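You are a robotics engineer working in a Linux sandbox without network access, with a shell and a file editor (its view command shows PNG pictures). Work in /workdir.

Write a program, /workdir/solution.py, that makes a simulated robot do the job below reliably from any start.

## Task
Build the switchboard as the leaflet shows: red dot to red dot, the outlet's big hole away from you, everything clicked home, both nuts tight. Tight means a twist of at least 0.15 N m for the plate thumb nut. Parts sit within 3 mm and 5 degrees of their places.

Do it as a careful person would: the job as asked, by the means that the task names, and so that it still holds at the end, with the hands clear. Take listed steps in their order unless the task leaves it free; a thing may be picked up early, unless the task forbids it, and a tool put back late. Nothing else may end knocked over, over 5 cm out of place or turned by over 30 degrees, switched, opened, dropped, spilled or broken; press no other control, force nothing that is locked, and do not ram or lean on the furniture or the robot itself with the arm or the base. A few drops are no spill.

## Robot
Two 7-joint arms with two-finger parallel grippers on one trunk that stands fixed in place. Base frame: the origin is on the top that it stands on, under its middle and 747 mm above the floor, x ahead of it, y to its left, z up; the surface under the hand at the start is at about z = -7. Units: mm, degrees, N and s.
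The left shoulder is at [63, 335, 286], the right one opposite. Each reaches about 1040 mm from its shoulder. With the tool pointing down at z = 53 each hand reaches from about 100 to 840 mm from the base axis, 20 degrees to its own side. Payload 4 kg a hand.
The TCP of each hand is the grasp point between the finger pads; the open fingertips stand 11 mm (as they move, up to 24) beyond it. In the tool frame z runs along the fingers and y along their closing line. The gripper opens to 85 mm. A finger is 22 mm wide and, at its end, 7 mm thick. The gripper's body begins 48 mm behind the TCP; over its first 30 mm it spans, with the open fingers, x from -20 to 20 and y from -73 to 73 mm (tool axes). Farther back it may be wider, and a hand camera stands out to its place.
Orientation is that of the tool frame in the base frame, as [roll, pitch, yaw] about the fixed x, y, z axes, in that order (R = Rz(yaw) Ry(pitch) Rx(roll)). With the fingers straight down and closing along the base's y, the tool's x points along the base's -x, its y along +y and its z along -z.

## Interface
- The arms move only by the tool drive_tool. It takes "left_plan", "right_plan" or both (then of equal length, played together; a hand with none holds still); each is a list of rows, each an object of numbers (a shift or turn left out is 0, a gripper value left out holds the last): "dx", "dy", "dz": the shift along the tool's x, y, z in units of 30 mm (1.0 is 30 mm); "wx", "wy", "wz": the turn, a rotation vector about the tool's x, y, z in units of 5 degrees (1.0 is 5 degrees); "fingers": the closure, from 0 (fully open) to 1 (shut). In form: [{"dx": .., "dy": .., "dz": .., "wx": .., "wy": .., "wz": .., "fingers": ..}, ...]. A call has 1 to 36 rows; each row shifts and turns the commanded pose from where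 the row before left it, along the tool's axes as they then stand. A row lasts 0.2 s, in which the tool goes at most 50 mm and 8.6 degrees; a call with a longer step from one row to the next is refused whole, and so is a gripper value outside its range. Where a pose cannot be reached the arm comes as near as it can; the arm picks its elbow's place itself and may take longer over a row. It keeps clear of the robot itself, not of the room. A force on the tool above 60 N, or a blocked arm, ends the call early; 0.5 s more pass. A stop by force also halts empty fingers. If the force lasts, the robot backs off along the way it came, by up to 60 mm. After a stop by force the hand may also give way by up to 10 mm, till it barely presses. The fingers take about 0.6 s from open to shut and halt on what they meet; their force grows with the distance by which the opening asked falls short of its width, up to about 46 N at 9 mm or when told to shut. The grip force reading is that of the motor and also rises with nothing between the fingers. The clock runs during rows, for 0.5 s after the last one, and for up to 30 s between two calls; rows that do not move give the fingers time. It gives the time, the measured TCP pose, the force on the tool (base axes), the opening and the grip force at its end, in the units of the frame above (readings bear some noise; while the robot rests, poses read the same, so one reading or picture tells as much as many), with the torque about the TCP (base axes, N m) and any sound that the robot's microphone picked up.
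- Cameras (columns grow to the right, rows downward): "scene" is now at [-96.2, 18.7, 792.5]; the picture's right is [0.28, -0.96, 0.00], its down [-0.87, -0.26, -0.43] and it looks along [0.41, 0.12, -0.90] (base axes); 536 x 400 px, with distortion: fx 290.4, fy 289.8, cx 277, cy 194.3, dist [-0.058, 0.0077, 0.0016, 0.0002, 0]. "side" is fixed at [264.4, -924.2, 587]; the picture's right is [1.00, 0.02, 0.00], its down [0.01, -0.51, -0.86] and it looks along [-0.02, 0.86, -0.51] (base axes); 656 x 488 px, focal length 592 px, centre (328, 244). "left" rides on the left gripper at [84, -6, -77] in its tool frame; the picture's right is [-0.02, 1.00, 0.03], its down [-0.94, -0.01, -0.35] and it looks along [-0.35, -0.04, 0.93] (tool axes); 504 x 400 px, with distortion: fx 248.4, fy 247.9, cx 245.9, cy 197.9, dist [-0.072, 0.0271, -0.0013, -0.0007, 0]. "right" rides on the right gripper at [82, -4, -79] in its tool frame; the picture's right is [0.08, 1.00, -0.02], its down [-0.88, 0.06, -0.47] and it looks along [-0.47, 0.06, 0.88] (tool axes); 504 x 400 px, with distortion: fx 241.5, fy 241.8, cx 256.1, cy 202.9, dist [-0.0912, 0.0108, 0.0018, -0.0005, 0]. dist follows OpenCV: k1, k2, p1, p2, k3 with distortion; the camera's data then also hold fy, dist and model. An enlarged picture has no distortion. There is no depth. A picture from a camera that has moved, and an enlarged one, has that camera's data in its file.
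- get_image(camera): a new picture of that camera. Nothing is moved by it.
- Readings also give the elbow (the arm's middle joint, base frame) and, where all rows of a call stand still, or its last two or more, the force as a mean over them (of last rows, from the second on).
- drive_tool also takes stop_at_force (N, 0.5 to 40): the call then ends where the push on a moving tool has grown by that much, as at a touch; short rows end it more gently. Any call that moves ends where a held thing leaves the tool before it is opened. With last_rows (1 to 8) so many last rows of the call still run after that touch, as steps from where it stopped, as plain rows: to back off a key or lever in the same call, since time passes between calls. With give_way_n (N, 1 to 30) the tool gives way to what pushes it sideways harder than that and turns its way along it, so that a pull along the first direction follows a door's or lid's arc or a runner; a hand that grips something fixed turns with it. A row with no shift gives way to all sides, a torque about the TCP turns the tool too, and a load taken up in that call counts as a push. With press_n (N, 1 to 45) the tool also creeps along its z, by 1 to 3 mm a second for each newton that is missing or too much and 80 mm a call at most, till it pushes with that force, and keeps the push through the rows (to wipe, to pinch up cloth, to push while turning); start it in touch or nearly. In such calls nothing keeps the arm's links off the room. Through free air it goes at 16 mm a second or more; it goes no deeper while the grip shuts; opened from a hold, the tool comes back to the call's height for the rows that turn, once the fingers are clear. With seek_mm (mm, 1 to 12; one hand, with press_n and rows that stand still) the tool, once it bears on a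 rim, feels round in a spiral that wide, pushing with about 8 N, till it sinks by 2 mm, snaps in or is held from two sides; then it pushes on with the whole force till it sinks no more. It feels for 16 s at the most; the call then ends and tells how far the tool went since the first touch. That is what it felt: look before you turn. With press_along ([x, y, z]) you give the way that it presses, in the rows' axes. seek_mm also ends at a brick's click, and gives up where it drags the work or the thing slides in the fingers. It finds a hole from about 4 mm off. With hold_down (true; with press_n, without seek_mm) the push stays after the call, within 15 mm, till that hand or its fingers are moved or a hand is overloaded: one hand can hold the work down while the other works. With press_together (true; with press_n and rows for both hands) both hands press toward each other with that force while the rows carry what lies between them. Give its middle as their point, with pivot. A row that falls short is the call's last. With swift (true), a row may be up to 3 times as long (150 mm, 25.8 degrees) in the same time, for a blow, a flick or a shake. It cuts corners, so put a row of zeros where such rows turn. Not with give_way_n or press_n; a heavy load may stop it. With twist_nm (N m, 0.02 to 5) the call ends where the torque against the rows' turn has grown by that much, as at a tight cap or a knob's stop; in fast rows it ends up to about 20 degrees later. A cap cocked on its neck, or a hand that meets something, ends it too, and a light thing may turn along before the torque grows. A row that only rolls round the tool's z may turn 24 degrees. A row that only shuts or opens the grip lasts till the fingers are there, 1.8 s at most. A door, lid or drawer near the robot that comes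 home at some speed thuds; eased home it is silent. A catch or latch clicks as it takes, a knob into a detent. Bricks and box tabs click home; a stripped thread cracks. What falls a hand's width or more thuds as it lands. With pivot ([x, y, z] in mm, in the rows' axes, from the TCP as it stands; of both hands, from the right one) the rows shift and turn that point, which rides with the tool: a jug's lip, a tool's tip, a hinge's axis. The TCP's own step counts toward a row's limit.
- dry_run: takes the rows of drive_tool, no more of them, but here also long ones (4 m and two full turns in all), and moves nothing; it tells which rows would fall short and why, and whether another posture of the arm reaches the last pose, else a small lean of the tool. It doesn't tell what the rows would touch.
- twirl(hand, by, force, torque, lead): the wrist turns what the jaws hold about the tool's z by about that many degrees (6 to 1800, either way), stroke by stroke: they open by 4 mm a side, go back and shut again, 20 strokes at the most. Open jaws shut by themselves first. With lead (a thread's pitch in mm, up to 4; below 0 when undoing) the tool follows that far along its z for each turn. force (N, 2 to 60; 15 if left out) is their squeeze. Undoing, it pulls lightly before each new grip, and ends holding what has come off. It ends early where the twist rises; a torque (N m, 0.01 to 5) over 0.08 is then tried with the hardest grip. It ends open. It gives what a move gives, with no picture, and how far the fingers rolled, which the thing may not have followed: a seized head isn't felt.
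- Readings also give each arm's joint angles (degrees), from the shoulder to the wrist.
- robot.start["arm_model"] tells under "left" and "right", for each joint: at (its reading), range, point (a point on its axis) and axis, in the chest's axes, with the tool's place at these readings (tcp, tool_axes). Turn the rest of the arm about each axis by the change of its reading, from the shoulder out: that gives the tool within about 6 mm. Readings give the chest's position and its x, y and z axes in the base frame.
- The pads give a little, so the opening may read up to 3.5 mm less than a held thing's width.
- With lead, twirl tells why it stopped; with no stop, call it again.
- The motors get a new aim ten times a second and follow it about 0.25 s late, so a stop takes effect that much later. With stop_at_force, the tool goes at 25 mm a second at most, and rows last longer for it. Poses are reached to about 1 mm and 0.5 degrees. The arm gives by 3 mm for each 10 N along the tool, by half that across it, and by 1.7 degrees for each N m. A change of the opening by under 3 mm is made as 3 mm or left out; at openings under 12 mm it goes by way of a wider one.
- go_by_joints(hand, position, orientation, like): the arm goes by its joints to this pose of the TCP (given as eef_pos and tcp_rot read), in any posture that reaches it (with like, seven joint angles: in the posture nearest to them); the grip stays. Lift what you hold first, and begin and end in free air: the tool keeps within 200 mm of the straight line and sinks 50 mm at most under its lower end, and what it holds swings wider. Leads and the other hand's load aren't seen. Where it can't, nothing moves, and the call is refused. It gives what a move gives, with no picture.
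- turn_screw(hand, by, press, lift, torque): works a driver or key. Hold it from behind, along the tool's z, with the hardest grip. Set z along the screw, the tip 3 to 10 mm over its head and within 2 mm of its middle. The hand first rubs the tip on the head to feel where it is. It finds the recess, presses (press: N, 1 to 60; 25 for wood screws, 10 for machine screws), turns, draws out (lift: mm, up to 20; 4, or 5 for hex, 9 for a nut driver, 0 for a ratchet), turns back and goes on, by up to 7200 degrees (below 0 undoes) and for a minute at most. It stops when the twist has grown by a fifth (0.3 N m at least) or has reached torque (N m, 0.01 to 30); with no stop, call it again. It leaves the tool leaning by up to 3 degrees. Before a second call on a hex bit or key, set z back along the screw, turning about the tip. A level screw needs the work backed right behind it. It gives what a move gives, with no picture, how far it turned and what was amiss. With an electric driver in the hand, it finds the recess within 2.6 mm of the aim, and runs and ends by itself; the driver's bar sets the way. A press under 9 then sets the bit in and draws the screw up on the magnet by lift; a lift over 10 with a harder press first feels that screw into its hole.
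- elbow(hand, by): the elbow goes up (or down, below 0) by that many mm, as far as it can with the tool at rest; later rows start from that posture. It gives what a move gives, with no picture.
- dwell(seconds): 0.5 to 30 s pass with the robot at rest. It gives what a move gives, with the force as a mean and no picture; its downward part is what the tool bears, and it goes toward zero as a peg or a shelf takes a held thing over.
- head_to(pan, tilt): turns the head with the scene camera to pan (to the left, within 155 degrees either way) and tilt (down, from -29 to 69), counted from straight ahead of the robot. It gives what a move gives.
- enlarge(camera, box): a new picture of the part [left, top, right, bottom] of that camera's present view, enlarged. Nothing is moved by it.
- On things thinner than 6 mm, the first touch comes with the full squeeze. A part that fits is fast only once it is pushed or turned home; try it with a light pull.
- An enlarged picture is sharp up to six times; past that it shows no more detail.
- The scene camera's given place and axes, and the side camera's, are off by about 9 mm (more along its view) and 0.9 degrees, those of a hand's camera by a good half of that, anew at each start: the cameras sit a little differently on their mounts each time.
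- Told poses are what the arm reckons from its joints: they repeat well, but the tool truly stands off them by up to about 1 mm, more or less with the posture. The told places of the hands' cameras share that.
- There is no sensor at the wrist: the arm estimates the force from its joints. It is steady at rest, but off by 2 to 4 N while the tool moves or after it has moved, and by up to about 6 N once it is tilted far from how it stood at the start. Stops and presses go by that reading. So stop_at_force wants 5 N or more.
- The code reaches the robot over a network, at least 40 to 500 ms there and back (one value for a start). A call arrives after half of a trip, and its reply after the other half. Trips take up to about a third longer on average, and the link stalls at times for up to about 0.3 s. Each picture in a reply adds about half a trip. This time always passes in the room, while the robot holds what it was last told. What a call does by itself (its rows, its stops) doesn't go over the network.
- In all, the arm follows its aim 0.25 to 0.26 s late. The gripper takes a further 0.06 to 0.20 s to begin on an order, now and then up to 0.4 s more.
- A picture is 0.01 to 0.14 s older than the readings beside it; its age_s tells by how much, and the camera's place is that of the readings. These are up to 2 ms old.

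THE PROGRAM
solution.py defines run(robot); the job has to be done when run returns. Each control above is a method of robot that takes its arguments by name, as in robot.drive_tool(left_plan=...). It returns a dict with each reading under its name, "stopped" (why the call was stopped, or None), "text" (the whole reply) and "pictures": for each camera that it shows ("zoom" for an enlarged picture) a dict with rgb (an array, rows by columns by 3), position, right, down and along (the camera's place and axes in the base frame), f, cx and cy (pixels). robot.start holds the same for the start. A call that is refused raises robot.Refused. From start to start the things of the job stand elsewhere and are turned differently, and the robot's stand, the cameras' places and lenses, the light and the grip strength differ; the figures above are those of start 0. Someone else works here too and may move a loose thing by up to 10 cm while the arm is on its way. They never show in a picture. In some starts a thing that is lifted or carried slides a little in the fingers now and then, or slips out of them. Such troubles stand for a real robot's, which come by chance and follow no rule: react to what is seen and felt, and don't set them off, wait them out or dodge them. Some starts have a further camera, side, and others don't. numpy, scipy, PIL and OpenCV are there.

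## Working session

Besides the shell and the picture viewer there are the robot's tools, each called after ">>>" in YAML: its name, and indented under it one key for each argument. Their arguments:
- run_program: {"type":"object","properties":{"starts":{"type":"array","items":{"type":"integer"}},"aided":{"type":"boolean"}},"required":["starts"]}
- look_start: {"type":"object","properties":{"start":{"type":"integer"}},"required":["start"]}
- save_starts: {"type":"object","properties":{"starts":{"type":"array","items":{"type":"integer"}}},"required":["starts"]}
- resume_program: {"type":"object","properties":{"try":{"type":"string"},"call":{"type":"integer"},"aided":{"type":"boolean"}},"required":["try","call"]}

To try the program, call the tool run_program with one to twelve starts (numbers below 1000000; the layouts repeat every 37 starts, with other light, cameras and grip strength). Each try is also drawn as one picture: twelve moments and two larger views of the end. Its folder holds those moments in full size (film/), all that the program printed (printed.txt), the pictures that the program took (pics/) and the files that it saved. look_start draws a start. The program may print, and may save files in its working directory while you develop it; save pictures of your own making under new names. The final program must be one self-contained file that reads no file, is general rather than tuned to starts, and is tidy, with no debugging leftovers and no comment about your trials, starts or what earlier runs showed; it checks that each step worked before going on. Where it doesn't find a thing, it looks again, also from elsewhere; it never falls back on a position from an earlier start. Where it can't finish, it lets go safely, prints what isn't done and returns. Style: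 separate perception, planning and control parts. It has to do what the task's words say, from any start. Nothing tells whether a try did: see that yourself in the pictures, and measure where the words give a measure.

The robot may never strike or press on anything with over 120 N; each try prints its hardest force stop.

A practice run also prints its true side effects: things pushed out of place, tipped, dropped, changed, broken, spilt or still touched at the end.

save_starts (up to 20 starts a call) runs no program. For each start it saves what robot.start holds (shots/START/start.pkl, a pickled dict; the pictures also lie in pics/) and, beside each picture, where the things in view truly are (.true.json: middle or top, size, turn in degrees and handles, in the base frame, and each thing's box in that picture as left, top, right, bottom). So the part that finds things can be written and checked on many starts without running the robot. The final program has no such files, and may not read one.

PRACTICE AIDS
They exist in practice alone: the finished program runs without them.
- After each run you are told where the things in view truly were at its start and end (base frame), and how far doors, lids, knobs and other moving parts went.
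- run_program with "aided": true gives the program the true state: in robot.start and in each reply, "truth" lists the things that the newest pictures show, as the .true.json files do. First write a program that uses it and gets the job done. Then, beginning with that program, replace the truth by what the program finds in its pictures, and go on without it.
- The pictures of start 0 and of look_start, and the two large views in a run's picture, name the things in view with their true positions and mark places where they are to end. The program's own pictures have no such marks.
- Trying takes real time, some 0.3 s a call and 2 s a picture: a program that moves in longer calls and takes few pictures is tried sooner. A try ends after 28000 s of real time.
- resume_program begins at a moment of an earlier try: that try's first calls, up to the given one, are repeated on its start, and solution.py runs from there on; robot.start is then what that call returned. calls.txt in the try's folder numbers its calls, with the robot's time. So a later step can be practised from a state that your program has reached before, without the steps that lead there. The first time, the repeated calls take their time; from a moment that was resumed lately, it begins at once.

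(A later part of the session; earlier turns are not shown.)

```bash
cd /workdir && cat src/g_recognise.py
```

```text
# Logarithmic ranges: brightness against the table's and blueness, first on upright faces, which mirror
# the table, then on level ones, which in shadow look like upright ones; last the greenness.
LOOKS = {
    "white": ((-0.5, 3.0), (-0.15, 0.12), (0.3, 3.0), (-0.12, 0.1), (-0.03, 0.03)),
    "dark": ((-4.0, -0.85), (-0.1, 0.35), (-2.0, -0.35), (-0.1, 0.1), (-0.05, 0.06)),
    "glossy": ((-4.0, -0.5), (-0.1, 0.35), (-2.0, -0.05), (-0.1, 0.1), (-0.05, 0.05)),
    "hole": ((-4.0, -0.6), (-1.0, 0.4), (-4.0, -0.5), (-1.0, 0.4), (-0.2, 0.2)),
    "pocket": ((-4.0, -0.6), (-3.0, 0.2), (-4.0, 2.0), (-3.0, -0.2), (0.0, 1.0)),
    "steel": ((-0.8, 0.6), (-0.12, 0.3), (-0.3, 1.5), (-0.12, 0.08), (-0.04, 0.04)),
    "mirror": ((-0.9, 0.6), (-0.12, 0.4), (-0.6, 1.2), (-0.12, 0.2), (-0.06, 0.06)),
    "grey": ((-1.5, -0.4), (-0.15, 0.2), (-0.3, 0.4), (-0.07, 0.07), (-0.04, 0.04)),
    "cream": ((-0.7, 0.5), (-0.4, -0.12), (-0.2, 1.0), (-0.3, -0.08), (-0.02, 0.12)),
    "green": ((-2.0, 1.0), (0.0, 0.7), (-1.0, 1.0), (-0.1, 0.5), (0.16, 2.0)),
    "blue": ((-2.0, 1.0), (0.5, 3.0), (-1.0, 1.0), (0.5, 3.0), (-0.3, 0.16)),
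    "red": ((-2.0, 1.0), (-3.0, 0.0), (-1.0, 1.0), (-3.0, -0.2), (-2.0, -0.22)),
    "wood": ((-2.0, 0.0), (-1.2, -0.1), (-1.2, 0.4), (-1.3, -0.25), (-0.2, 0.12)),
    "brass": ((-2.0, 2.0), (-3.0, -0.4), (-1.0, 2.0), (-3.0, -0.3), (0.0, 1.0)),
    "print": ((-4.0, 3.0), (-3.0, 3.0), (-4.0, 3.0), (-3.0, 3.0), (-3.0, 3.0)),
}
COLOURS = np.array(sorted([*LOOKS, "table"]))


class Evidence:
    """How much better each colour would explain each bit of a view than the known things do."""

    STRIDE = 3

    def __init__(self, view):
        self.view = view
        coarse = np.s_[::self.STRIDE, ::self.STRIDE]
        colours = view.colours
        light, blue, green, table, wood = (layer[coarse].ravel() for layer in (
            colours.light, colours.blue, colours.green, colours.table, colours.wood))
        self.shape = view.clear[coarse].shape
        self.pixels = np.indices(self.shape)[::-1].reshape(2, -1).T * float(self.STRIDE)

        def within(values, limits, soft):
            return ramp(values, limits[0] - soft, limits[0]) * ramp(values, limits[1] + soft, limits[1])

        def match(colour):
            if colour == "table":
                return [np.maximum(table * ramp(light, -1.2, -0.8), wood / 2)] * 2
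            looks = LOOKS[colour]
            upright, level = (within(light, looks[k], 0.3) * within(blue, looks[k + 1], 0.1) for k in (0, 2))
            return np.array([upright, np.maximum(level, 0.7 * upright)]) * within(green, looks[4], 0.06)

        matches = np.array([match(colour) for colour in COLOURS])
        colour, self.distance, _ = first_hits(view, view.others, self.pixels)
        known = matches[COLOURS.searchsorted(colour), :, np.arange(len(colour))].max(axis=1)
        self.gains = (matches - np.maximum(known, 0.15)) * view.clear[coarse].ravel()

    def oddness(self, kinds):
        """A picture of how much each bit looks like a part of these kinds that isn't known yet."""
        colours = {solid.colour for kind in kinds for solid in kind.solids[:2]} - {"mirror"}
        odd = self.gains[COLOURS.searchsorted(list(colours))].max(axis=(0, 1)).reshape(self.shape)
        return np.kron(odd.clip(0), np.ones((self.STRIDE,) * 2, np.float32))[:self.view.size[1], :self.view.size[0]]

    def rough_scores(self, kind, poses, share):
        """The area that a part would explain at each pose, from a share of its specks."""
        points, normals, colours = (values[:int(share * len(values))] for values in kind.specks)
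        local = inverse(self.view.pose) @ poses
        seen = apply(local, points)
        cells = np.rint((seen[..., :2] / seen[..., 2:] * self.view.focal + self.view.centre) / self.STRIDE)
        inside = np.all((cells >= 0) & (cells < self.shape[::-1]), axis=-1)
        index = np.where(inside, cells @ [1, self.shape[1]], 0).astype(int)
        distance = np.sqrt(np.einsum("npi,npi->np", seen, seen))
        eyes = -np.einsum("ni,nij->nj", local[:, :3, 3], local[:, :3, :3])
        area = np.maximum(eyes @ normals.T - np.sum(points * normals, axis=1), 0) / distance
        level = poses[:, 2, :3] @ unit(normals).T > 0.75
        gain = self.gains[COLOURS.searchsorted(colours), level.astype(int), index]
        return np.sum(gain * area * (inside & (distance < self.distance[index] + 2)), axis=1) / share

    def score(self, kind, pose):
        """The area that a part at a pose explains, and the area that it shows."""
        colour, distance, normal = first_hits(self.view, [(pose, kind.solids)], self.pixels)
        shown = np.flatnonzero((distance < self.distance + 2) & self.view.shows(self.pixels))
        area = (self.STRIDE * self.view.depth(pose[:3, 3]) / self.view.focal[0]) ** 2
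        gain = self.gains[COLOURS.searchsorted(colour[shown]), (normal[shown, 2] > 0.75).astype(int), shown]
        return np.array([gain.sum(), len(shown)]) * area


class Sighting:
    """A guess at a part, fitted to the edges in some views, and how well the views bear it out."""

    def __init__(self, evidence, kind, pose, slack, axes=np.eye(4)):
        frame = axes.copy()
        frame[:3, 3] = apply(pose, kind.middle)
        fit = Fit([each.view for each in evidence], kind.solids, pose, slack, (2.5, 1.2, 0.8), frame)
        self.kind, self.pose, self.support = kind, fit.pose, fit.support
        score, area = sum(each.score(kind, fit.pose) for each in evidence)
        self.match = score / max(area, 100.0)
        self.merit = score * (0.3 + self.support)
        self.quality = self.support + max(self.match, 0)
        self.edges = fit.count * fit.support

    @property
    def sure(self):
        return self.match > 0.35 and self.support > 0.68

    @property
    def likely(self):
        return self.support > np.interp(self.match, (0, 0.2), (0.78, 0.58))


def climb(evidence, kind, seeds, spread, keep, axes=np.eye(4)):
    """Improves the best of some poses by chance steps of some spread along and about the axes.

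    Returns the best score and pose.
    """
    def scores_of(poses, share):
        chunks = np.array_split(poses, len(poses) // 120 + 1)
        return sum(np.concatenate([each.rough_scores(kind, chunk, share) for chunk in chunks]) for each in evidence)

    chance = np.random.default_rng(0)
    poses = seeds[np.argsort(-scores_of(seeds, 0.2))[:keep]]
    for size in np.geomspace(1, 0.15, 9):
        tries = max(24, 90 // len(poses))
        steps = chance.normal(size=(len(poses) * tries, 6)) * spread * size
        steps[::tries] = 0
        moved = np.repeat(poses @ shift(*kind.middle), tries, axis=0)
        moved[:, :3, :3] = turns(steps[:, 3:] @ axes[:3, :3].T)[:, :3, :3] @ moved[:, :3, :3]
        moved[:, :3, 3] += steps[:, :3] @ axes[:3, :3].T
        moved = moved @ shift(*-kind.middle)
        scores = scores_of(moved, 0.35 if size > 0.4 else 1.0).reshape(-1, tries)
        best = np.arange(len(poses)) * tries + scores.argmax(axis=1)
        poses = moved[best[np.argsort(-scores.max(axis=1))[:max(2, int(0.75 * len(poses)))]]]
    return scores.max(), poses[0]


def scattered(pose, kind, spread, count):
    """Poses strewn about one, up to some spread along and about its level axes."""
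    steps = np.random.default_rng(0).uniform(-1, 1, (count, 6)) * spread
    frame = shift(*apply(pose, kind.middle)) @ turn(z=heading(pose[:3, 0]))
    return frame @ turns(steps[:, 3:], steps[:, :3]) @ inverse(frame) @ pose


def lying_like(pose, kind):
    """The pose of a part that is turned like this one and lies on the origin."""
    centred = shift(*-apply(pose, kind.middle)) @ pose
    return shift(z=-apply(centred, kind.corners)[:, 2].min()) @ centred


def resting_poses(kind, point):
    """For each face that a part can lie on, poses turned every way about a point of its support."""
    faces = [np.eye(4), turn(x=90), turn(x=180)] + ([turn(y=90), turn(y=-90), turn(x=-90)] if kind.turns else [])
    places = turns([(0, 0, yaw) for yaw in range(0, 360, 20) for _ in range(5)],
                   point + np.tile([(0, 0, 0), (6, 0, 0), (-6, 0, 0), (0, 6, 0), (0, -6, 0)], (18, 1)))
    return [places @ lying_like(face, kind) for face in faces]


def look_alikes(part, kinds):
    """The kinds and poses that look much like a part: those of its size, or all round ones."""
    kind = part.kind
    if kind.in_row:
        changes = [turn(z=angle) for angle in range(0, 360, 90 if kind.size[0] > kind.size[1] else 180)]
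        return [(other, part.pose @ change) for other in kinds for change in changes
                if np.array_equal(other.grip_size, kind.grip_size)]
    return [(other, part.pose @ shift(*kind.middle) @ turn(y=angle) @ shift(*-other.middle))
            for other in kinds for angle in (0, 180) if other is kind or not (other.turns or kind.turns)]


def rough_guesses(evidence, kinds, point, anyhow):
    """Kinds and poses of parts that lie flat on a point, or lean there anyhow; those first whose colours fit best."""
    starts = sorted(((kind, seeds) for kind in kinds for seeds in resting_poses(kind, point)),
                    key=lambda start: -sum(each.rough_scores(*start, 0.2) for each in evidence).max())
    guesses = [(*climb(evidence, kind, seeds, (3.5, 3.5, 0.5, 0, 0, 10), 4), kind) for kind, seeds in starts[:16]]
    if anyhow:
        places = point + np.random.default_rng(0).uniform((-9, -9, -8), (9, 9, 30), (3000, 3))
        for kind in kinds:
            seeds = poses_of(Rotation.random(3000, 0), places) @ shift(*-kind.middle)
            guesses.append((*climb(evidence, kind, seeds, (3, 3, 3, 12, 12, 12), 50), kind))
    return [(kind, pose) for _, pose, kind in sorted(guesses, key=lambda guess: -guess[0])]


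def polished(sighting, refit, spread, tries):
    """A sighting with little support, bettered by fitting it anew from poses strewn about it."""
    kind = sighting.kind
    for step in np.random.default_rng(0).uniform(-1, 1, (tries, 6)) * spread:
        if sighting.support < 0.88:
            start = sighting.pose @ shift(*kind.middle + step[:3]) @ turn(*step[3:]) @ shift(*-kind.middle)
            sighting = max(sighting, refit(kind, start), key=lambda each: each.quality)
    return sighting


def recognise(views, kinds, wanted, point, anyhow=False):
    """The likeliest small part that lies flat on a point, or else leans there anyhow.

    A module whose face can't be made out is taken for one of the wanted kinds.
    """
    def sighting(kind, pose):
        tilt = 5 if anyhow or kind.turns else 0.1
        return Sighting(evidence, kind, pose, (3, 3, 1 + anyhow, tilt, tilt, 6))

    evidence = [Evidence(view) for view in views]
    best = max((sighting(*guess) for guess in rough_guesses(evidence, kinds, point, anyhow)[:6]),
               key=lambda each: each.merit)
    if best.kind.in_row:
        alike = look_alikes(polished(best, sighting, (3, 3, 3, 15, 15, 15), 40 * anyhow), kinds)
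        return sighting(*max(alike, key=lambda guess: sum(each.score(*guess)[0] + 25 * (guess[0] in wanted)
                                                          for each in evidence)))
    alike, foot = look_alikes(best, kinds), np.append(apply(best.pose, best.kind.middle)[:2], point[2])
    for kind in [kind for kind in kinds if not (kind.turns or best.kind.turns)]:
        upright, sideways, upended = resting_poses(kind, foot)
        alike += [(kind, pose) for pose in (upright[0], upended[0], *sideways[::5])]
    found = sorted((sighting(*guess) for guess in alike), key=lambda each: each.edges)
    unlike = {(each.kind, round(each.pose[2, 2])): each for each in found}.values()
    return max((polished(sighting(each.kind, each.pose), sighting, (4, 4, 4, 25, 25, 25), 40 * anyhow)
                for each in {*unlike, *found[-4:]}), key=lambda each: each.edges * (1 + 0.03 * each.pose[2, 2]))


def follow(views, part, slack, axes=np.eye(4)):
    """A sighting of a part that should be within about some slack of its pose. The farther off, the less it counts."""
    evidence = [Evidence(view) for view in views]
    sighting = Sighting(evidence, part.kind, part.pose, np.divide(slack, 5), axes)
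    if sighting.support > 0.85:
        return sighting
    _, pose = climb(evidence, part.kind, np.array([part.pose] * 4), np.array(slack), 4, axes)
    if part.kind.turns is None:
        pose = pose @ turn(z=-turn_of(inverse(part.pose) @ pose)[2])
    others = [Sighting(evidence, part.kind, start, slack, axes) for start in (part.pose, pose)]
    for other in others:
        moved = (apply(other.pose, part.kind.middle) - part.middle) @ axes[:3, :3]
        other.quality -= min(0.05 + 0.02 * norm(moved / np.maximum(slack[:3], 1)) ** 2, 0.45)
    return max(sighting, *others, key=lambda each: each.quality)


def follow_down(views, part, depth, slack, axes=np.eye(4)):
    """The best sighting of a part that may have sunk straight down by up to some depth."""
    sightings = []
    for z in np.linspace(0, depth, int(depth / (1.5 * slack[2])) + 2):
        sightings.append(follow(views, Part(part.kind, shift(z=-z) @ part.pose), slack, axes))
        if sightings[-1].support > 0.84:
            break
    return max(sightings, key=lambda each: each.quality)


def rocker_shade(view, kind, pose):
    """How much darker than its top an upright rocker's flank looks near the end that should stand out."""
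    toward = unit(apply(inverse(pose), view.eye))
    points = [[(np.sign(toward[0]) * x, y, HEAD + z) for y in range(9, 15)] for x, z in ((8.8, 2.3), (7.6, 4.0))]
    pixels = view.project(apply(pose, np.multiply(points, kind.scale)))
    flank, top = view.sample(view.colours.light, pixels).mean(axis=1)
    seen = abs(toward[0]) > 0.2 and abs(toward[1]) < 0.3 and pose[2, 2] > 0.95 and view.shows(pixels).all()
    return top - flank if seen else np.nan


def truer_look_alike(view, part, kinds):
    """The true kind and pose of a module that a view shows to be another than thought, or the other way round.

    Only a face that looks up is lit well enough to tell the kind from one view.
    """
    evidence, kind = Evidence(view), part.kind
    kinds = kinds if part.pose[2, 2] > 0.9 else [kind]
    best = max(look_alikes(part, kinds), key=lambda guess: evidence.score(*guess)[0])
    if evidence.score(*best)[0] > evidence.score(kind, part.pose)[0] + 70:
        return best
    as_thought, turned_round = (evidence.score(kind, pose)[0] + 300 * rocker_shade(view, kind, pose)
                                for pose in (part.pose, part.pose @ turn(z=180)))
    if kind.name in ("switch", "bell push") and turned_round > as_thought + 15:
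        return kind, part.pose @ turn(z=180)
    return None


def measure_box(views, pose):
    """The support, the box's pose and the kit's scale, from close views of the box's ends."""
    evidence, found = [Evidence(view) for view in views], []
    for scale in np.arange(0.9, 1.12, 0.03):
        kind = make_kinds(scale)["box"]
        seeds = scattered(shift(z=(scale - 1) * BOX_HEIGHT) @ pose, kind, (20, 10, 3, 0, 0, 2), 300)
        _, start = climb(evidence, kind, seeds, (4, 2, 1, 0, 0, 0.5), 4)
        fit = Fit(views, kind.solids, start, (4, 4, 3, 0, 0, 1), (5, 3, 1.5, 0.8), start, 0.03)
        found.append((fit.support, fit.pose, scale * fit.scale))
    return max(found, key=lambda each: each[0])


def settled(poses, kind, heights):
    """Level poses of a long part, each lowered and tilted till it rests on a plan of heights."""
    under = np.array(list(itertools.product(np.linspace(-0.5, 0.5, 33), np.linspace(-0.5, 0.5, 4), [0]))) * kind.size
    tilts = turns(list(itertools.product(range(-36, 37, 6), range(-14, 15, 2), [0])))
    floor = Plan.at(heights, apply(poses, under))
    lifts = np.array([np.max(floor - rise, axis=1) for rise in apply(tilts, under)[..., 2].astype(np.float32)])
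    poses = poses @ tilts[lifts.argmin(axis=0)]
    poses[:, 2, 3] = lifts.min(axis=0)
    return poses


def find_long_part(views, part, heights):
    """The likeliest pose of the grid or the plate, which has been moved or has fallen from where it was."""
    evidence, kind = [Evidence(view) for view in views], part.kind
    level = shift(*part.middle) @ turn(z=heading(part.pose[:3, 0]))
    seeds = [settled(scattered(level, kind, (110, 140, 0, 0, 0, yaw), 5000), kind, heights) for yaw in (25, 90)]
    seeds.append(scattered(shift(z=-25) @ part.pose, kind, (25, 35, 35, 30, 10, 10), 3000))
    return climb(evidence, kind, np.vstack(seeds), (8, 5, 4, 8, 2, 2), 40, level)[1]


def measure_long_part(views, part):
    """A sighting of the grid or the plate from close views of its ends."""
    def sighting(kind, pose):
        return Sighting(evidence, kind, pose, (3, 3, 3, 5, 1, 1), pose)

    evidence, kind = [Evidence(view) for view in views], part.kind
    seeds = scattered(part.pose, kind, (6, 5, 7, 14, 1, 1.5), 800)
    _, pose = climb(evidence, kind, seeds, (2, 2, 2, 4, 0.7, 0.7), 8, part.pose)
    best = polished(sighting(kind, pose), sighting, (2, 3, 4, 4, 0.7, 0.5), 16)
    if kind.name not in DOT_X:
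        return best
    return max((sighting(kind, red_dot_first(views, Part(kind, best.pose @ turn(z=angle)))) for angle in (0, 180)),
               key=lambda each: each.quality)
```

```bash
cd /workdir && cat src/p_arm.py src/q_look.py
```

```text
# =============================================================================
# Control
# =============================================================================

class Link:
    """The robot, its latest readings, and a count of the snaps that it has heard."""

    def __init__(self, robot):
        self.robot, self.reading, self.snaps = robot, dict(robot.start), 0

    def call(self, control, **arguments):
        try:
            reply = getattr(self.robot, control)(**arguments)
        except self.robot.Refused as refusal:
            raise Trouble(f"{control} was refused: {refusal}") from None
        self.reading.update(reply)
        self.snaps += any(sound in str(reply.get("heard")) for sound in ("snap", "click"))
        return reply


def rows_between(poses):
    """The rows of drive_tool that lead through these poses."""
    rows = []
    for before, after in zip(poses, poses[1:]):
        step = inverse(before) @ after
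        values = np.append(step[:3, 3] / 30, turn_of(step) / 5)
        rows.append(dict(zip(("dx", "dy", "dz", "wx", "wy", "wz"), values.tolist())))
    return rows


class Arm:
    """One arm with its gripper and camera. `aim` is the pose that it was last told, `load` its grasp."""

    MOST_ROWS = 36

    def __init__(self, link, name, wall):
        self.link, self.name = link, name
        self.side = 1 if name == "left" else -1
        self.model = ArmModel(link.reading["arm_model"][name], shift(*link.reading["chest position"]), wall)
        self.parking = min(widest_bearing(self), 90)
        self.calibration = Calibration(self.model)
        self.lens = View(link.call("get_image", camera=name)["pictures"][name])
        self.lens.pose = inverse(self.pose) @ self.lens.told
        self.palette = None
        self.aim = self.pose
        self.load = None

    def read(self, what):
        return np.array(self.link.reading[f"{self.name}_{what}"], float)

    @property
    def pose(self):
        told = shift(*self.read("eef_pos"))
        told[:3, :3] = Rotation.from_euler("xyz", self.read("tcp_rot"), degrees=True).as_matrix()
        return self.calibration.bias(self.joints[None])[0] @ told

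    @property
    def joints(self):
        return self.read("joint angles")

    @property
    def width(self):
        return float(self.read("width"))

    @property
    def held(self):
        """The part in the hand, where it is now."""
        return Part(self.load.kind, self.pose @ self.load.within)

    def photograph(self, point=None, span=None):
        """An undistorted view: all that the camera sees, or span mm about a point."""
        size = self.lens.size
        middle = half = size / 2
        if point is not None:
            local = apply(self.lens.pose @ inverse(self.pose @ self.lens.pose @ self.calibration.mount), point)
            half = half * np.clip(span * self.lens.focal[0] / self.lens.depth(local) / size[1], 1 / 6, 1)
            middle = np.clip(self.lens.project(local), half, size - half)
        box = np.rint([*(middle - half), *(middle + half)]).astype(int).tolist()
        picture = self.link.call("enlarge", camera=self.name, box=box)["pictures"]["zoom"]
        view = View(picture, self.joints, self.palette)
        self.calibration.correct([view])
        view.cover(self.pose, finger_shape(round(self.width), 1.0 if self.load else 3.0))
        if self.palette:
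            view.cover(np.eye(4), TRUNK + SHOULDERS)
        return view

    def drive(self, rows, **options):
        """Plays rows, and tells why they were stopped, if they were."""
        stopped = self.link.call("drive_tool", **{f"{self.name}_plan": rows}, **options)["stopped"]
        if stopped:
            self.aim = self.pose
        if self.load and not self.load.agrees_with(self.width):
            self.aim = self.pose
            raise Trouble(f"the {self.load.kind.name} slipped in the {self.name} hand")
        return stopped

    def can_follow(self, poses):
        stride = len(poses) // (self.MOST_ROWS - 8) + 1
        rows = rows_between([self.aim, *poses[:-7:stride], *poses[-7:]])
        try:
            reply = self.link.call("dry_run", **{f"{self.name}_plan": rows})
        except Trouble:
            return False
        return f"{self.name} hand would fall short" not in reply

    def move(self, *poses, step=45.0):
        """Goes through the poses in free air, at most step mm in a row, and no farther once it is off its way."""
        path = subdivide([self.aim, *poses], step, 8.3)
        rows = rows_between(path + path[-1:])
        for first in range(0, len(rows), self.MOST_ROWS):
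            if np.any(np.greater(gap(self.pose, path[first]), (20, 6))):
                break
            stopped = self.drive(rows[first:first + self.MOST_ROWS])
            if stopped:
                raise Trouble(f"the {self.name} arm stopped: {stopped}")
        self.arrive(path[-1])

    def arrive(self, goal):
        distance, angle = gap(self.pose, goal)
        self.aim = goal if distance < 4 and angle < 1.2 else self.pose
        if distance > 12 or angle > 4:
            raise Trouble(f"the {self.name} hand ended {distance:.0f} mm and {angle:.0f} degrees short")

    def trim(self, goal, angle=0.5):
        """Goes to a pose nearby, and makes up for what it misses it by."""
        for _ in range(4):
            self.aim = blend(self.aim, self.pose, 0.6)
            self.move(goal, step=10)
            if np.all(np.less(gap(self.pose, goal), (0.9, angle))):
                break

    def travel(self, goal, room, then=()):
        """Goes to a pose, clear of the room, if it can go on from there through the poses `then`."""
        self.raise_elbow()
        self.step_aside(room)
        for way in routes(self, room, goal):
            if self.can_follow([*way, *then]):
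                self.move(*way)
                self.unwind(room)
                return True
        return False

    def step_aside(self, room):
        """Rises and moves away from anything tall that the hand has come too near to."""
        raised = shift(z=60) @ self.aim
        if room.spare(raised, self.width, self.load) < 0:
            poses = np.array([shift(*reach * turn(z=bearing)[:3, 0]) @ raised
                              for reach in (15, 30, 60) for bearing in range(0, 360, 30)])
            for pose in poses[(room.spare(poses, self.width, self.load) > 12)][:5]:
                if self.can_follow([raised, pose]):
                    self.move(raised, pose, step=20)
                    break

    def raise_elbow(self):
        """Takes out the sag that the elbow gathers on the arm's ways."""
        (posture,), (strain,) = self.model.postures(self.aim[None])
        sag = self.model.elbow_height(posture) - self.model.elbow_height(self.joints)
        if strain < np.inf and sag > 30:
            with contextlib.suppress(Trouble):
                self.link.call("elbow", hand=self.name, by=float(sag))

    def unwind(self, room):
        """Takes out the twist that the upper arm gathers on its ways, if there is room to."""
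        self.raise_elbow()
        (posture,), (strain,) = self.model.postures(self.aim[None])
        if strain < np.inf and not self.load and abs(posture[2] - self.joints[2]) > 30:
            sway = joint_path(self.model, [self.joints, posture], self.aim, self.aim)
            if room.spare(sway, self.width).min() > 15 and norm(sway[:, :3, 3] - self.aim[:3, 3]).max() < 60:
                with contextlib.suppress(Trouble):
                    self.take_posture(self.aim)

    def feel(self, goal, step=1.5, force=6.0):
        """Goes toward a pose till it meets something, and tells whether it did."""
        start = self.aim
        path = subdivide([start, goal], max(step, gap(start, goal)[0] / (self.MOST_ROWS - 2)), 2.0)
        if not self.drive(rows_between(path + path[-1:]), stop_at_force=force):
            self.arrive(goal)
            return False
        way = goal[:3, 3] - start[:3, 3]
        self.aim = blend(start, goal, way @ (self.pose[:3, 3] - start[:3, 3]) / (way @ way))
        return True

    def press(self, force, goal=None, **options):
        """Presses straight down, for a moment or on the way to a goal, and eases off again."""
        down, still = (-UP @ self.aim[:3, :3]).tolist(), [{"dx": 0.0}] * 7
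        rows = still if goal is None else rows_between(subdivide([self.aim, goal], 2.0, 2.0))
        self.drive(rows, press_n=force, press_along=down, **options)
        self.drive(still, press_n=4, press_along=down)
        self.aim = self.pose

    def rise(self, height, step=15.0):
        self.move(shift(z=height) @ self.aim, step=step)

    def set_fingers(self, width):
        """A stop by force halts the fingers, so they are then told again."""
        for _ in range(3):
            if not self.drive([{"fingers": float(np.clip(1 - width / 85, 0, 1))}, {"dx": 0.0}]):
                break

    def screw(self, angle, torque):
        """Screws on what lies between the fingers. Tells how far they rolled, and why they stopped, if they did."""
        reply = self.link.call("twirl", hand=self.name, by=angle, force=20, torque=torque, lead=LEAD)
        self.aim = self.pose
        return abs(float(reply.get("fingers rolled", 0))), reply["stopped"]

    def swing(self, start, end):
        """Goes round the column from one bearing to another, high over the table."""
        bearings = np.linspace(start, end, int(abs(end - start) / 6.5) + 2)
        self.move(*(sweep_pose(self, bearing) for bearing in bearings[1:]))

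    def take_posture(self, pose):
        """Goes by the joints to the easiest posture at a pose."""
        angles = Rotation.from_matrix(pose[:3, :3]).as_euler("xyz", degrees=True)
        self.link.call("go_by_joints", hand=self.name, position=pose[:3, 3].tolist(),
                       orientation=angles.tolist(), like=self.model.postures(pose[None])[0][0].tolist())
        self.arrive(pose)


class Crew:
    """Both arms. One works at a time, while the other waits out at its own side."""

    def __init__(self, link, wall):
        self.link = link
        self.arms = [Arm(link, name, wall) for name in HANDS]
        self.scene = None
        self.working = None

    def unfold(self):
        """Brings the arms from any posture to where they wait."""
        for arm in self.arms:
            arm.move(shift(z=max(400 - arm.aim[2, 3], 0)) @ arm.aim)
            arm.set_fingers(85)
        for arm in sorted(self.arms, key=lambda arm: arm.side * arm.aim[1, 3]):
            bearing = min(20, arm.parking - 15)
            arm.take_posture(sweep_pose(arm, bearing, 400))
            arm.swing(bearing, arm.parking)

    def engage(self, arm):
        """Makes room for an arm, or for none."""
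        if self.working not in (arm, None):
            self.park(self.working)
        self.working = arm
        return arm

    def park(self, arm):
        goal, room = sweep_pose(arm, arm.parking), Room(self.scene)
        if not arm.travel(goal, room) and not any(arm.travel(sweep_pose(arm, bearing), room) and arm.travel(goal, room)
                                                  for bearing in (0, -45, 45)):
            arm.take_posture(shift(z=max(330 - arm.aim[2, 3], 0)) @ arm.aim)
            arm.take_posture(goal)

    def by_ease(self, point):
        """The arms, first the one that gets to a point more easily."""
        def cost(arm):
            distance = norm((point - arm.model.shoulder)[:2])
            return max(distance - 480, 0) + 0.5 * max(250 - distance, 0) + 70 * (arm is not self.working)

        return sorted(self.arms, key=cost)


def look_over(link):
    """A rough plan of the table from the head's camera, for which no arm has to move."""
    views = []
    for pan in (30, -30, 0):
        link.call("head_to", pan=pan, tilt=64)
        views.append(View(link.call("get_image", camera="scene")["pictures"]["scene"]))
    palette = Palette(views)
    for view in views:
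        view.palette = palette
        view.cover(np.eye(4), TRUNK + SHOULDERS)
    return Plan(views, -5.0)


class Lookout:
    """Moves the hands' cameras about to find and measure things."""

    def __init__(self, crew, overview):
        self.crew, self.overview = crew, overview
        self.offsets = itertools.cycle((11, 5, -5))

    @property
    def scene(self):
        return self.crew.scene

    def sweep(self, arm, offset=0):
        """Wide views from an arc about the arm's column."""
        self.crew.engage(None)
        views, bearing, widest = [], arm.parking, min(115 + offset, widest_bearing(arm))
        for stop in np.linspace(widest, offset - 60, 5 + max(widest, 0) // 27):
            arm.swing(bearing, stop)
            views.append(arm.photograph())
            bearing = stop
        self.crew.working = arm
        if not arm.palette:
            arm.swing(bearing, arm.parking)
            self.crew.working, arm.palette = None, Palette(views)
            for view in views:
                view.palette = arm.palette
                view.cover(np.eye(4), TRUNK + SHOULDERS)
        return views

    def visit(self, arm, room, poses, target, span):
        """A view of the target from the first of these poses that the arm gets to."""
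        for pose in poses[:40:4]:
            if self.crew.engage(arm).travel(pose, room):
                return arm.photograph(target, span)
        raise NoView(f"the {arm.name} hand finds no view of the place")

    def look_at(self, target, span, earlier):
        """A view of span mm about a target, from another direction than the earlier ones."""
        room = Room(self.scene)
        for arm in self.crew.by_ease(target):
            poses = Viewpoints(arm, room, target, (max(200, 0.7 * span), 340)).unlike(earlier, target)
            with contextlib.suppress(NoView):
                return self.visit(arm, room, poses, target, span)
        raise NoView("no hand finds a view of the place")

    def look_round(self, target, span, count, earlier=()):
        """So many views of a target from different directions, with the earlier ones."""
        views = list(earlier)
        while len(views) < count:
            views.append(self.look_at(target, span, views))
        return views

    def look_at_ends(self, pose, x, z, span):
        """Two views of each end of a long thing."""
        ends = apply(pose, [(-x, 0, 0), (x, 0, 0)]) + z * UP
        side = self.crew.working.side if self.crew.working else 1
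        return [view for end in sorted(ends, key=lambda end: -side * end[1]) for view in self.look_round(end, span, 2)]

    def survey(self):
        """Finds the table, the box and the kit, and calibrates the cameras on the way."""
        sweeps = [self.sweep(arm) for arm in self.crew.arms]
        views = sum(sweeps, [])
        self.crew.scene = rough_scene(Plan(views, self.overview.level, self.overview))
        label_height = self.calibrate()
        for arm, sweep in zip(self.crew.arms, sweeps):
            arm.calibration.correct(sweep)
        plan = Plan(views, label_height - BOARD_HEIGHT, self.overview)
        self.crew.scene = rough_scene(plan)
        pose, scale = self.find_box()
        plan.level = pose[2, 3] - (BOX_HEIGHT + BOARD_HEIGHT) * scale
        self.crew.scene = Scene(plan, make_kinds(scale), pose)
        self.find_long_parts(plan, plan.top)
        self.find_small_parts(views)
        if self.scene.missing(long=False) or self.scene.missing(long=True):
            self.search_table()

    def calibrate(self):
        """Finds how the arms and their cameras truly sit from the lettering on the board, and gives its height."""
        arms, room = self.crew.arms, Room(self.scene)
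        label = min((self.scene.box.pose @ shift(place * PITCH, LETTERING_Y, -BOX_HEIGHT) for place in (-3, 3.8)),
                    key=lambda pose: abs(pose[1, 3]))
        target, views = label[:3, 3], [[] for _ in arms]
        for count in (12, 17, 24):
            for arm, own in zip(arms, views):
                choice = Viewpoints(arm, room, target + 3 * UP, (150, 350), 32)
                while len(own) < count:
                    own.append(self.visit(arm, room, choice.most_varied(own) if own else choice.unlike(own, target),
                                          target, 150))
            calibrations, height, error = calibrate([arm.model for arm in arms], views, label)
            log('calib', *((c.mount[:3, 3], turn_of(c.mount), (c.zeros * 100).astype(int)) for c in calibrations), round(height, 2), round(error, 2))
            if error < 0.6:
                for arm, calibration in zip(arms, calibrations):
                    arm.calibration = calibration
                return height
        raise Trouble("the cameras couldn't be calibrated")

    def find_box(self):
        """The box's pose and the kit's scale."""
        views = []
        for x in (165, 150, 180):
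            views += self.look_at_ends(self.scene.box.pose, x, 26, 170)
            support, pose, scale = measure_box(views, self.scene.box.pose)
            log('box', pose[:3, 3], round(heading(pose[:3, 0]), 2), round(scale, 4), round(support, 2))
            if support > 0.88 - len(views) / 50:
                return pose, scale
        raise Trouble("the box wasn't found")

    def find_long_parts(self, plan, ground):
        guesses = []
        for kind in self.scene.missing(long=True):
            pose = plan.locate(kind, ground, self.scene.parts + guesses)
            guesses.append(Part(kind, shift(z=self.scene.level + 6) @ pose))
        self.scene.furnish(plan, guesses)
        for guess in guesses:
            with contextlib.suppress(NoView):
                if not self.inspect_long(guess):
                    self.search_long(guess, self.look_round(guess.middle + 15 * UP, 420, 3))
        self.scene.furnish(plan)

    def find_small_parts(self, views, near=None):
        """Inspects what the views show of missing small parts, the clearest places first, from side to side."""
        places = self.scene.odd_places(views) if self.scene.missing(long=False) else []
        places = [place for place in places if near is None or norm(place - near) < 220]
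        patience = len(self.scene.false_places) + 6
        while places and self.scene.missing(long=False) and len(self.scene.false_places) < patience:
            wanted = -sum(self.scene.surplus(kind.name) for kind in self.scene.missing(long=False))
            side = self.crew.working.side if self.crew.working else 1
            batch = sorted(places[:wanted], key=lambda place: -side * place[1])
            self.scene.false_places += [place for place in batch if not self.inspect_small(place)]
            del places[:wanted]

    def inspect_long(self, guess):
        """Looks closely at the ends of a long part, and tells whether it was found there."""
        views = self.scene.dress(self.look_at_ends(guess.pose, 140 * guess.kind.scale, 12, 130))
        return self.scene.note(measure_long_part(views, guess))

    def search_long(self, part, views):
        """Inspects the place near a long part's last one where wide views seem to show it."""
        self.inspect_long(Part(part.kind, find_long_part(self.scene.dress(views), part, self.scene.heights())))

    def inspect_small(self, place):
        """Looks closely at a place, and tells whether a small part was found there."""
        kinds, wanted = self.scene.small_kinds, self.scene.missing(long=False)
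        try:
            views = self.scene.dress(self.look_round(place + 12 * UP, 85, 2))
            sighting = recognise(views, kinds, wanted, place)
            if not sighting.sure and sighting.match > 0.1 and sighting.support > 0.2:
                views = self.scene.dress(self.look_round(place + 12 * UP, 100, 3, views))
                sighting = recognise(views, kinds, wanted, place, anyhow=True)
        except NoView:
            return False
        return self.scene.note(sighting)

    def search_near(self, part):
        """Looks for a lost part about the place where it last was."""
        target = part.middle
        target[2] = Plan.at(self.scene.supports(), target) + 15
        if not part.kind.long:
            views = self.scene.dress(self.look_round(target, 110, 2))
            sighting = follow_down(views, part, np.clip(part.middle[2] - target[2] + 15, 0, 60), (3, 3, 4, 5, 5, 5))
            if sighting.support > 0.8 and sighting.match > 0.05 and self.scene.note(sighting):
                return
        views = self.look_round(target, 420, 3)
        self.scene.forget_moved(views)
        if part.kind.long:
            self.search_long(part, views)
        self.find_small_parts(views, target)

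    def search_table(self):
        """Looks over the whole table again, from other places than before."""
        offset = next(self.offsets)
        views = [view for arm in self.crew.arms for view in self.sweep(arm, offset)]
        self.scene.forget_moved(views)
        self.scene.parts = [part for part in self.scene.parts if part.fitted or self.scene.surplus(part.kind.name) <= 0]
        if self.scene.missing(long=True):
            self.find_long_parts(Plan(views, self.scene.level, self.overview), self.scene.top & ~self.scene.tall)
        self.find_small_parts(views)

    def find(self, name):
        """The loose parts of a kind. What is lost is first looked for nearby, then everywhere."""
        while self.scene.lost:
            part = self.scene.lost.pop()
            if self.scene.surplus(part.kind.name) < 0:
                self.search_near(part)
        if not self.scene.loose(name):
            self.search_table()
        if not self.scene.loose(name):
            self.scene.reconsider(name)
        if not self.scene.loose(name):
            raise Trouble(f"the {name} is nowhere to be seen")
        return self.scene.loose(name)

    def measure(self, part, base):
        """A sighting of a part from close by, about where it is thought to be on a base, which is measured too."""
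        if part.kind.long:
            views = self.look_at_ends(part.pose, 150 * part.kind.scale, 26, 130)
        else:
            views = self.look_round(part.middle + 15 * UP, 100, 2)
        self.scene.align(views, base)
        if part.kind.name in DOT_X:
            part.pose = red_dot_first(views, part)
        slack = (2, 2, 3, 4, 1, 0.5) if part.kind.long else (2, 2, 3, 4, 4, 3)
        return follow(self.scene.dress(views, part), part, slack, part.pose)
```

```bash
cd /workdir && cat runs/050_start21/printed.txt | uniq -c | head -40; ls runs/050_start21/pics | wc -l; ls runs/050_start21/pics | tail -130 | grep png | tr '\n' ' '; sed -n 1,5p runs/050_start21/calls.txt | cut -c1-200; cat src/h_scene.py
```

```text
      1 Trying again: the indicator slipped in the left hand.
      1 Trying again: the indicator isn't where it was.
      4 Trying again: the switch was misjudged.
     10 Trying again: the bell push was misjudged.
      1 The switchboard is built.
392
437_zoom.png 448_zoom.png 451_zoom.png 455_zoom.png 459_zoom.png 462_zoom.png 465_zoom.png 468_zoom.png 471_zoom.png 475_zoom.png 478_zoom.png 482_zoom.png 499_zoom.png 516_zoom.png 525_zoom.png 526_zoom.png 544_zoom.png 552_zoom.png 553_zoom.png 566_zoom.png 589_zoom.png 613_zoom.png 625_zoom.png 626_zoom.png 637_zoom.png 660_zoom.png 676_zoom.png 694_zoom.png 699_zoom.png 704_zoom.png 709_zoom.png 714_zoom.png 731_zoom.png 742_zoom.png 743_zoom.png 756_zoom.png 764_zoom.png 765_zoom.png 777_zoom.png 798_zoom.png 807_zoom.png 808_zoom.png 820_zoom.png 838_zoom.png 846_zoom.png 847_zoom.png 862_zoom.png 883_zoom.png 888_zoom.png 893_zoom.png 898_zoom.png 903_zoom.png 908_zoom.png 914_zoom.png 919_zoom.png 924_zoom.png 929_zoom.png 934_zoom.png 944_zoom.png 945_zoom.png 956_zoom.png 974_zoom.png 982_zoom.png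 983_zoom.png 996_zoom.png 1 0.1 s get_image
2 0.4 s get_image
3 2.0 s drive_tool
4 3.0 s drive_tool
5 4.3 s drive_tool


class Scene:
    """What is known of the table and of the things on it.

    `parts` lists neither what a hand holds nor what is `lost`. `free` is where parts may be laid down.
    """

    def __init__(self, plan, kinds, box_pose):
        self.level, self.top, self.kinds = plan.level, plan.top, kinds
        self.box = Part(kinds["box"], box_pose, fitted=True)
        self.parts, self.lost, self.false_places = [self.box], [], []
        self.furnish(plan)

    def furnish(self, plan, guesses=()):
        self.furniture = plan.furniture([*self.parts, *guesses])
        self.free = Plan.grown(self.top, -40)
        for part in self.parts:
            self.free &= ~Plan.footprint(part.corners)

    @property
    def tall(self):
        """Where the furniture is higher than a rest."""
        return self.furniture > self.level + 13

    def named(self, name):
        return [part for part in self.parts if part.kind.name == name]

    def loose(self, name):
        return [part for part in self.named(name) if not part.fitted]

    def surplus(self, name):
        """How many more parts of a kind are known than the kit has."""
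        return len(self.named(name)) - sum(step.name == name for step in STEPS)

    @property
    def small_kinds(self):
        """The kinds of the small parts that are still to be fitted."""
        return [kind for name, kind in self.kinds.items()
                if not kind.long and len(self.loose(name)) > self.surplus(name)]

    def missing(self, long):
        return [kind for name, kind in self.kinds.items() if kind.long == long and self.surplus(name) < 0]

    def note(self, sighting):
        """Adds the part of a sighting if that is to be believed, and tells whether it is."""
        log('note', sighting.kind.name, apply(sighting.pose, sighting.kind.middle), round(angle_between(sighting.pose[:3, 2], UP)), f'm {sighting.match:.2f} s {sighting.support:.2f}', check(sighting))
        part = Part(sighting.kind, sighting.pose)
        believed = (sighting.likely and Plan.at(self.furniture, part.middle) < part.middle[2] + 100
                    and not any(other.fitted and part.overlap(other) > 0.05 for other in self.parts))
        self.parts += [part] * int(believed)
        return believed

    def reconsider(self, name):
        """Takes a module of which there is one too many, and whose face isn't up, for a missing one of its size."""
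        kind = self.kinds[name]
        doubtful = [part for part in self.parts if not part.fitted and self.surplus(part.kind.name) > 0
                    and np.array_equal(part.kind.grip_size, kind.grip_size) and part.pose[2, 2] < 0.9]
        for part in doubtful[:1]:
            part.kind = kind

    def lose(self, part):
        self.parts = [other for other in self.parts if other is not part]
        self.lost = [other for other in self.lost if other is not part] + [part]

    def heights(self, without=None):
        heights = self.furniture.copy()
        for part in self.parts:
            if part is not without:
                stand_on(heights, part.pose, part.kind.solids)
        return heights

    def supports(self):
        """The heights at which a small part would come to lie. It doesn't pass through the grid's windows."""
        heights = cv2.medianBlur(self.heights(), 5)
        for grid in self.named("grid"):
            stand_on(heights, grid.pose, [Solid(grid.kind.corners, "grey")])
        return heights

    def dress(self, views, *without):
        """Tells the views which known things they may show."""
        for view in views:
            view.others = [(part.pose, part.kind.solids) for part in self.parts if part not in without]
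        return views

    def seat(self, step):
        """The pose of a step's part when it is fitted."""
        base = self.named(step.base)[0]
        return base.pose @ shift(step.x * base.kind.scale, 0, step.z * base.kind.scale)

    def align(self, views, base):
        """Corrects the pose of the box, or of the grid with all that is clicked into it, from some views.

        Edges across the row lie close together, so the fit is begun from several places along it.
        """
        base = self.named(base)[0]
        clicked = [step.name for step in STEPS if step.clicks and step.base == base.kind.name]
        group = [base] + [part for part in self.parts if part.fitted and part.kind.name in clicked]
        solids = [solid.moved(inverse(base.pose) @ part.pose) for part in group for solid in part.kind.solids]
        self.dress(views, *group)
        fit = max((Fit(views, solids, start, (1.5, 1.5, 0.3, 0, 0, 0.4), (2.0, 1.0, 0.6), start)
                   for start in [base.pose, *(self.box.pose @ shift(x) for x in (-1.2, 0, 1.2))]),
                  key=lambda fit: fit.support - 0.02 * gap(fit.pose, self.box.pose)[0] ** 2)
        log('align', base.kind.name, (inverse(base.pose) @ fit.pose)[:3, 3], round(turn_of(inverse(base.pose) @ fit.pose)[2], 2), round(fit.support, 2), fit.count)
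        if fit.support > 0.5:
            change = fit.pose @ inverse(base.pose)
            for part in self.parts if base is self.box else group:
                part.pose = change @ part.pose if part.fitted else part.pose
        return fit.support > 0.5

    def forget_moved(self, views):
        """Drops the loose parts that the views show to be no longer at their places."""
        for part in [part for part in self.parts if not part.fitted]:
            showing = [view for view in views if view.shows(view.project(part.corners), 2).mean() > 0.7
                       and angle_between(view.eye - part.middle, UP) < 50]
            if showing:
                view = min(showing, key=lambda view: norm(view.eye - part.middle))
                score, area = Evidence(*self.dress([view], part)).score(part.kind, part.pose)
                log('still', part.kind.name, round(score / max(area, 1), 2))
                if area > 200 and score < 0.25 * area:
                    self.lose(part)

    def odd_places(self, views):
        """Points of the table, or of things on it, where the views show something like a missing small part."""
        kinds, points = self.missing(long=False), Plan.points()
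        points[..., 2] = self.supports()
        odd = Plan.blend(self.dress(views), points + 12 * UP, lambda view: [Evidence(view).oddness(kinds)])[0]
        trunk = Plan.grown(stand_on(np.full(Plan.SHAPE, -9, np.float32), np.eye(4), TRUNK) > 0, 8)
        odd = cv2.GaussianBlur(odd * (Plan.grown(self.top, -10) & ~self.tall & ~trunk), (0, 0), 6 / Plan.CELL)
        odd *= np.interp(Plan.depth_in(self.top & ~(self.tall & ~trunk)), (0, 70), (0.45, 1))
        for place in self.false_places:
            odd[norm(points[..., :2] - place[:2]) < 30] *= 0.4
        places = []
        while odd.max() > 0.13 and len(places) < 24:
            cell = np.unravel_index(odd.argmax(), odd.shape)
            distance = norm(points[..., :2] - points[cell][:2])
            weights = np.maximum(odd - 0.4 * odd[cell], 0)[distance < 26]
            places.append(np.append(np.average(points[distance < 26], 0, weights)[:2], points[cell][2]))
            log('odd', places[-1], round(float(odd[cell]), 2))
            odd *= ramp(norm(points[..., :2] - places[-1][:2]), 28, 48)
        return places


def rough_scene(plan):
    """A scene with the box alone, taken a little larger than usual, where a plan shows it."""
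    kinds = make_kinds(1.04)
    pose = plan.locate(kinds["box"], plan.top)
    return Scene(plan, kinds, shift(z=plan.level + BOARD_HEIGHT + BOX_HEIGHT) @ pose)
```

```bash
cd /workdir && python - <<'E'
import cv2,numpy as np
ids=[676,694,699,704,714,883,888,893,929,934]
ims=[cv2.imread(f'runs/050_start21/pics/{i}_zoom.png') for i in ids]
for i,im in zip(ids,ims): cv2.putText(im,str(i),(5,25),0,0.8,(0,255,255),2)
M=np.vstack([np.hstack(ims[:5]),np.hstack(ims[5:])]);cv2.imwrite('tmp/m.png',cv2.resize(M,None,fx=0.7,fy=0.7,interpolation=cv2.INTER_AREA))
E
cat runs/050_start21/pics/883_zoom.json | tr -d '\n ' ; echo; cat src/c_view.py
```

```text
{"position":[645.4,285.8,164.9],"right":[0.1198,-0.9927,0.0061],"down":[-0.9032,-0.1064,0.4158],"along":[-0.4121,-0.0553,-0.9095],"f":714.7,"cx":319.9,"cy":171.4,"age_s":0.028}


# =============================================================================
# Perception
# =============================================================================

def fill_hull(image, pixels, value):
    corners = np.rint(np.clip(pixels, -9999, 9999) * 16).astype(np.int32)
    cv2.fillConvexPoly(image, cv2.convexHull(corners), value, shift=4)


class View:
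    """One picture with its camera. `others` are the known things about, as (pose, solids)."""

    def __init__(self, picture, joints=None, palette=None):
        self.rgb, self.joints, self.palette = picture["rgb"], joints, palette
        self.told = shift(*picture["position"])
        axes = np.array([picture["right"], picture["down"], picture["along"]]).T
        self.told[:3, :3] = Rotation.from_matrix(axes).as_matrix()
        self.pose = self.told
        self.focal = np.array([picture["f"], picture.get("fy", picture["f"])], float)
        self.centre = np.array([picture["cx"], picture["cy"]], float) - 0.5
        self.dist = picture.get("dist")
        self.size = np.array(self.rgb.shape[1::-1])
        self.clear = np.ones(self.rgb.shape[:2], bool)
        self.others = []

    @property
    def eye(self):
        return self.pose[:3, 3]

    def colours(self):
        return Colours(self)

    def opponent(self):
        """The picture as brightness and two colour differences."""
        smooth = cv2.GaussianBlur(self.rgb.astype(np.float32), (0, 0), 1.0)
        return cv2.transform(smooth, np.array([[1 / 3] * 3, [-1.2, 0, 1.2], [-0.6, 1.2, -0.6]]))

    def forget(self):
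        """Frees the memory of the colours, which can be worked out again."""
        vars(self).pop("colours", None)

    def depth(self, points):
        return (np.asarray(points, float) - self.eye) @ self.pose[:3, 2]

    def project(self, points):
        local = (np.asarray(points, float) - self.eye) @ self.pose[:3, :3]
        flat = local[..., :2] / np.maximum(local[..., 2:], 1.0)
        if self.dist is not None:
            r2 = np.minimum(np.sum(flat ** 2, axis=-1, keepdims=True), 2.5)
            flat = flat * (1 + self.dist[0] * r2 + self.dist[1] * r2 ** 2)
        return flat * self.focal + self.centre

    def rays(self, pixels):
        flat = (np.asarray(pixels, float) - self.centre) / self.focal
        return unit(np.concatenate([flat, np.ones_like(flat[..., :1])], -1) @ self.pose[:3, :3].T)

    def on_level(self, pixels, z):
        """The points at height z that these pixels show."""
        rays = self.rays(pixels)
        return self.eye + rays * ((z - self.eye[2]) / np.minimum(rays[..., 2:], -1e-3))

    def cover(self, pose, solids):
        """Marks what these solids hide as not to be looked at."""
        covered = np.zeros(self.clear.shape, np.uint8)
        for solid in solids:
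            corners = apply(pose, solid.corners)
            if self.depth(corners).min() > 5:
                fill_hull(covered, self.project(corners), 1)
        self.clear &= covered == 0

    def shows(self, pixels, border=0.0):
        """Which pixels lie in the picture and aren't covered by the robot."""
        inside = np.all((pixels >= border) & (pixels <= self.size - 1 - border), axis=-1)
        return inside & self.pick(self.clear, pixels)

    def pick(self, image, pixels):
        index = np.clip(np.rint(pixels), 0, self.size - 1).astype(int)
        return image[index[..., 1], index[..., 0]]

    @staticmethod
    def sample(image, pixels):
        """Interpolates an image at a 2-D array of pixels."""
        pixels = np.clip(pixels, -9999, 9999).astype(np.float32)
        return cv2.remap(image, pixels[..., 0], pixels[..., 1], cv2.INTER_LINEAR,
                         borderMode=cv2.BORDER_REPLICATE)


def level_grid(pose, x_range, y_range, step):
    """Points of a pose's x-y plane, as an array of rows along x by columns along y."""
    x, y = np.meshgrid(np.arange(*x_range, step), np.arange(*y_range, step), indexing="ij")
    return apply(pose, np.stack([x, y, np.zeros_like(x)], -1))


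def tint(rgb):
    """Brightness, blueness and greenness of a picture, all logarithmic."""
    return cv2.transform(np.log(rgb.astype(np.float32) + 4), np.array([[1 / 3] * 3, [-1, 0, 1], [-0.5, 1, -0.5]]))


def ramp(values, zero, one):
    return np.clip((values - zero) / (one - zero), 0, 1)


class Palette:
    """How a camera shows the table top and plain grey, which it sees on the arms' columns."""

    def __init__(self, views):
        def tints(points):
            return np.vstack([view.pick(tint(cv2.blur(view.rgb, (3, 3))), pixels[view.shows(pixels, 2)])
                              for view in views for pixels in [view.project(points)]])

        columns = list(itertools.product((45, 60, 75), (-345, -330, -315, 315, 330, 345), range(50, 200, 10)))
        self.grey = np.median(tints(columns), axis=0) * np.float32([0, 1, 1])
        top = tints(level_grid(np.eye(4), (0, 450), (-450, 450), 8).reshape(-1, 3)) - self.grey
        self.table = np.median(top[top[:, 1] > np.percentile(top[:, 1], 70) / 2], axis=0)


class Colours:
    """What the pixels of a view look like; `table` and `wood` are shares from 0 to 1."""

    def __init__(self, view):
        smooth = cv2.GaussianBlur(view.rgb.astype(np.float32), (0, 0), 1.0)
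        level, self.blue, self.green = cv2.split(tint(smooth) - view.palette.grey)
        usual_level, table_blue, table_green = view.palette.table
        hue = ramp(self.blue, 0.4 * table_blue, 0.65 * table_blue) * ramp(np.abs(self.green - table_green), 0.14, 0.08)
        sure = (hue > 0.99) & view.clear
        self.light = level - (np.median(level[sure]) if sure.sum() > 2000 else usual_level)
        self.table = hue * ramp(self.light, -1.5, -1.1) * ramp(self.blue, table_blue + 0.3, table_blue + 0.15)
        self.wood = ramp(self.blue, -0.15, -0.3) * ramp(np.abs(self.green + 0.03), 0.3, 0.2)
```

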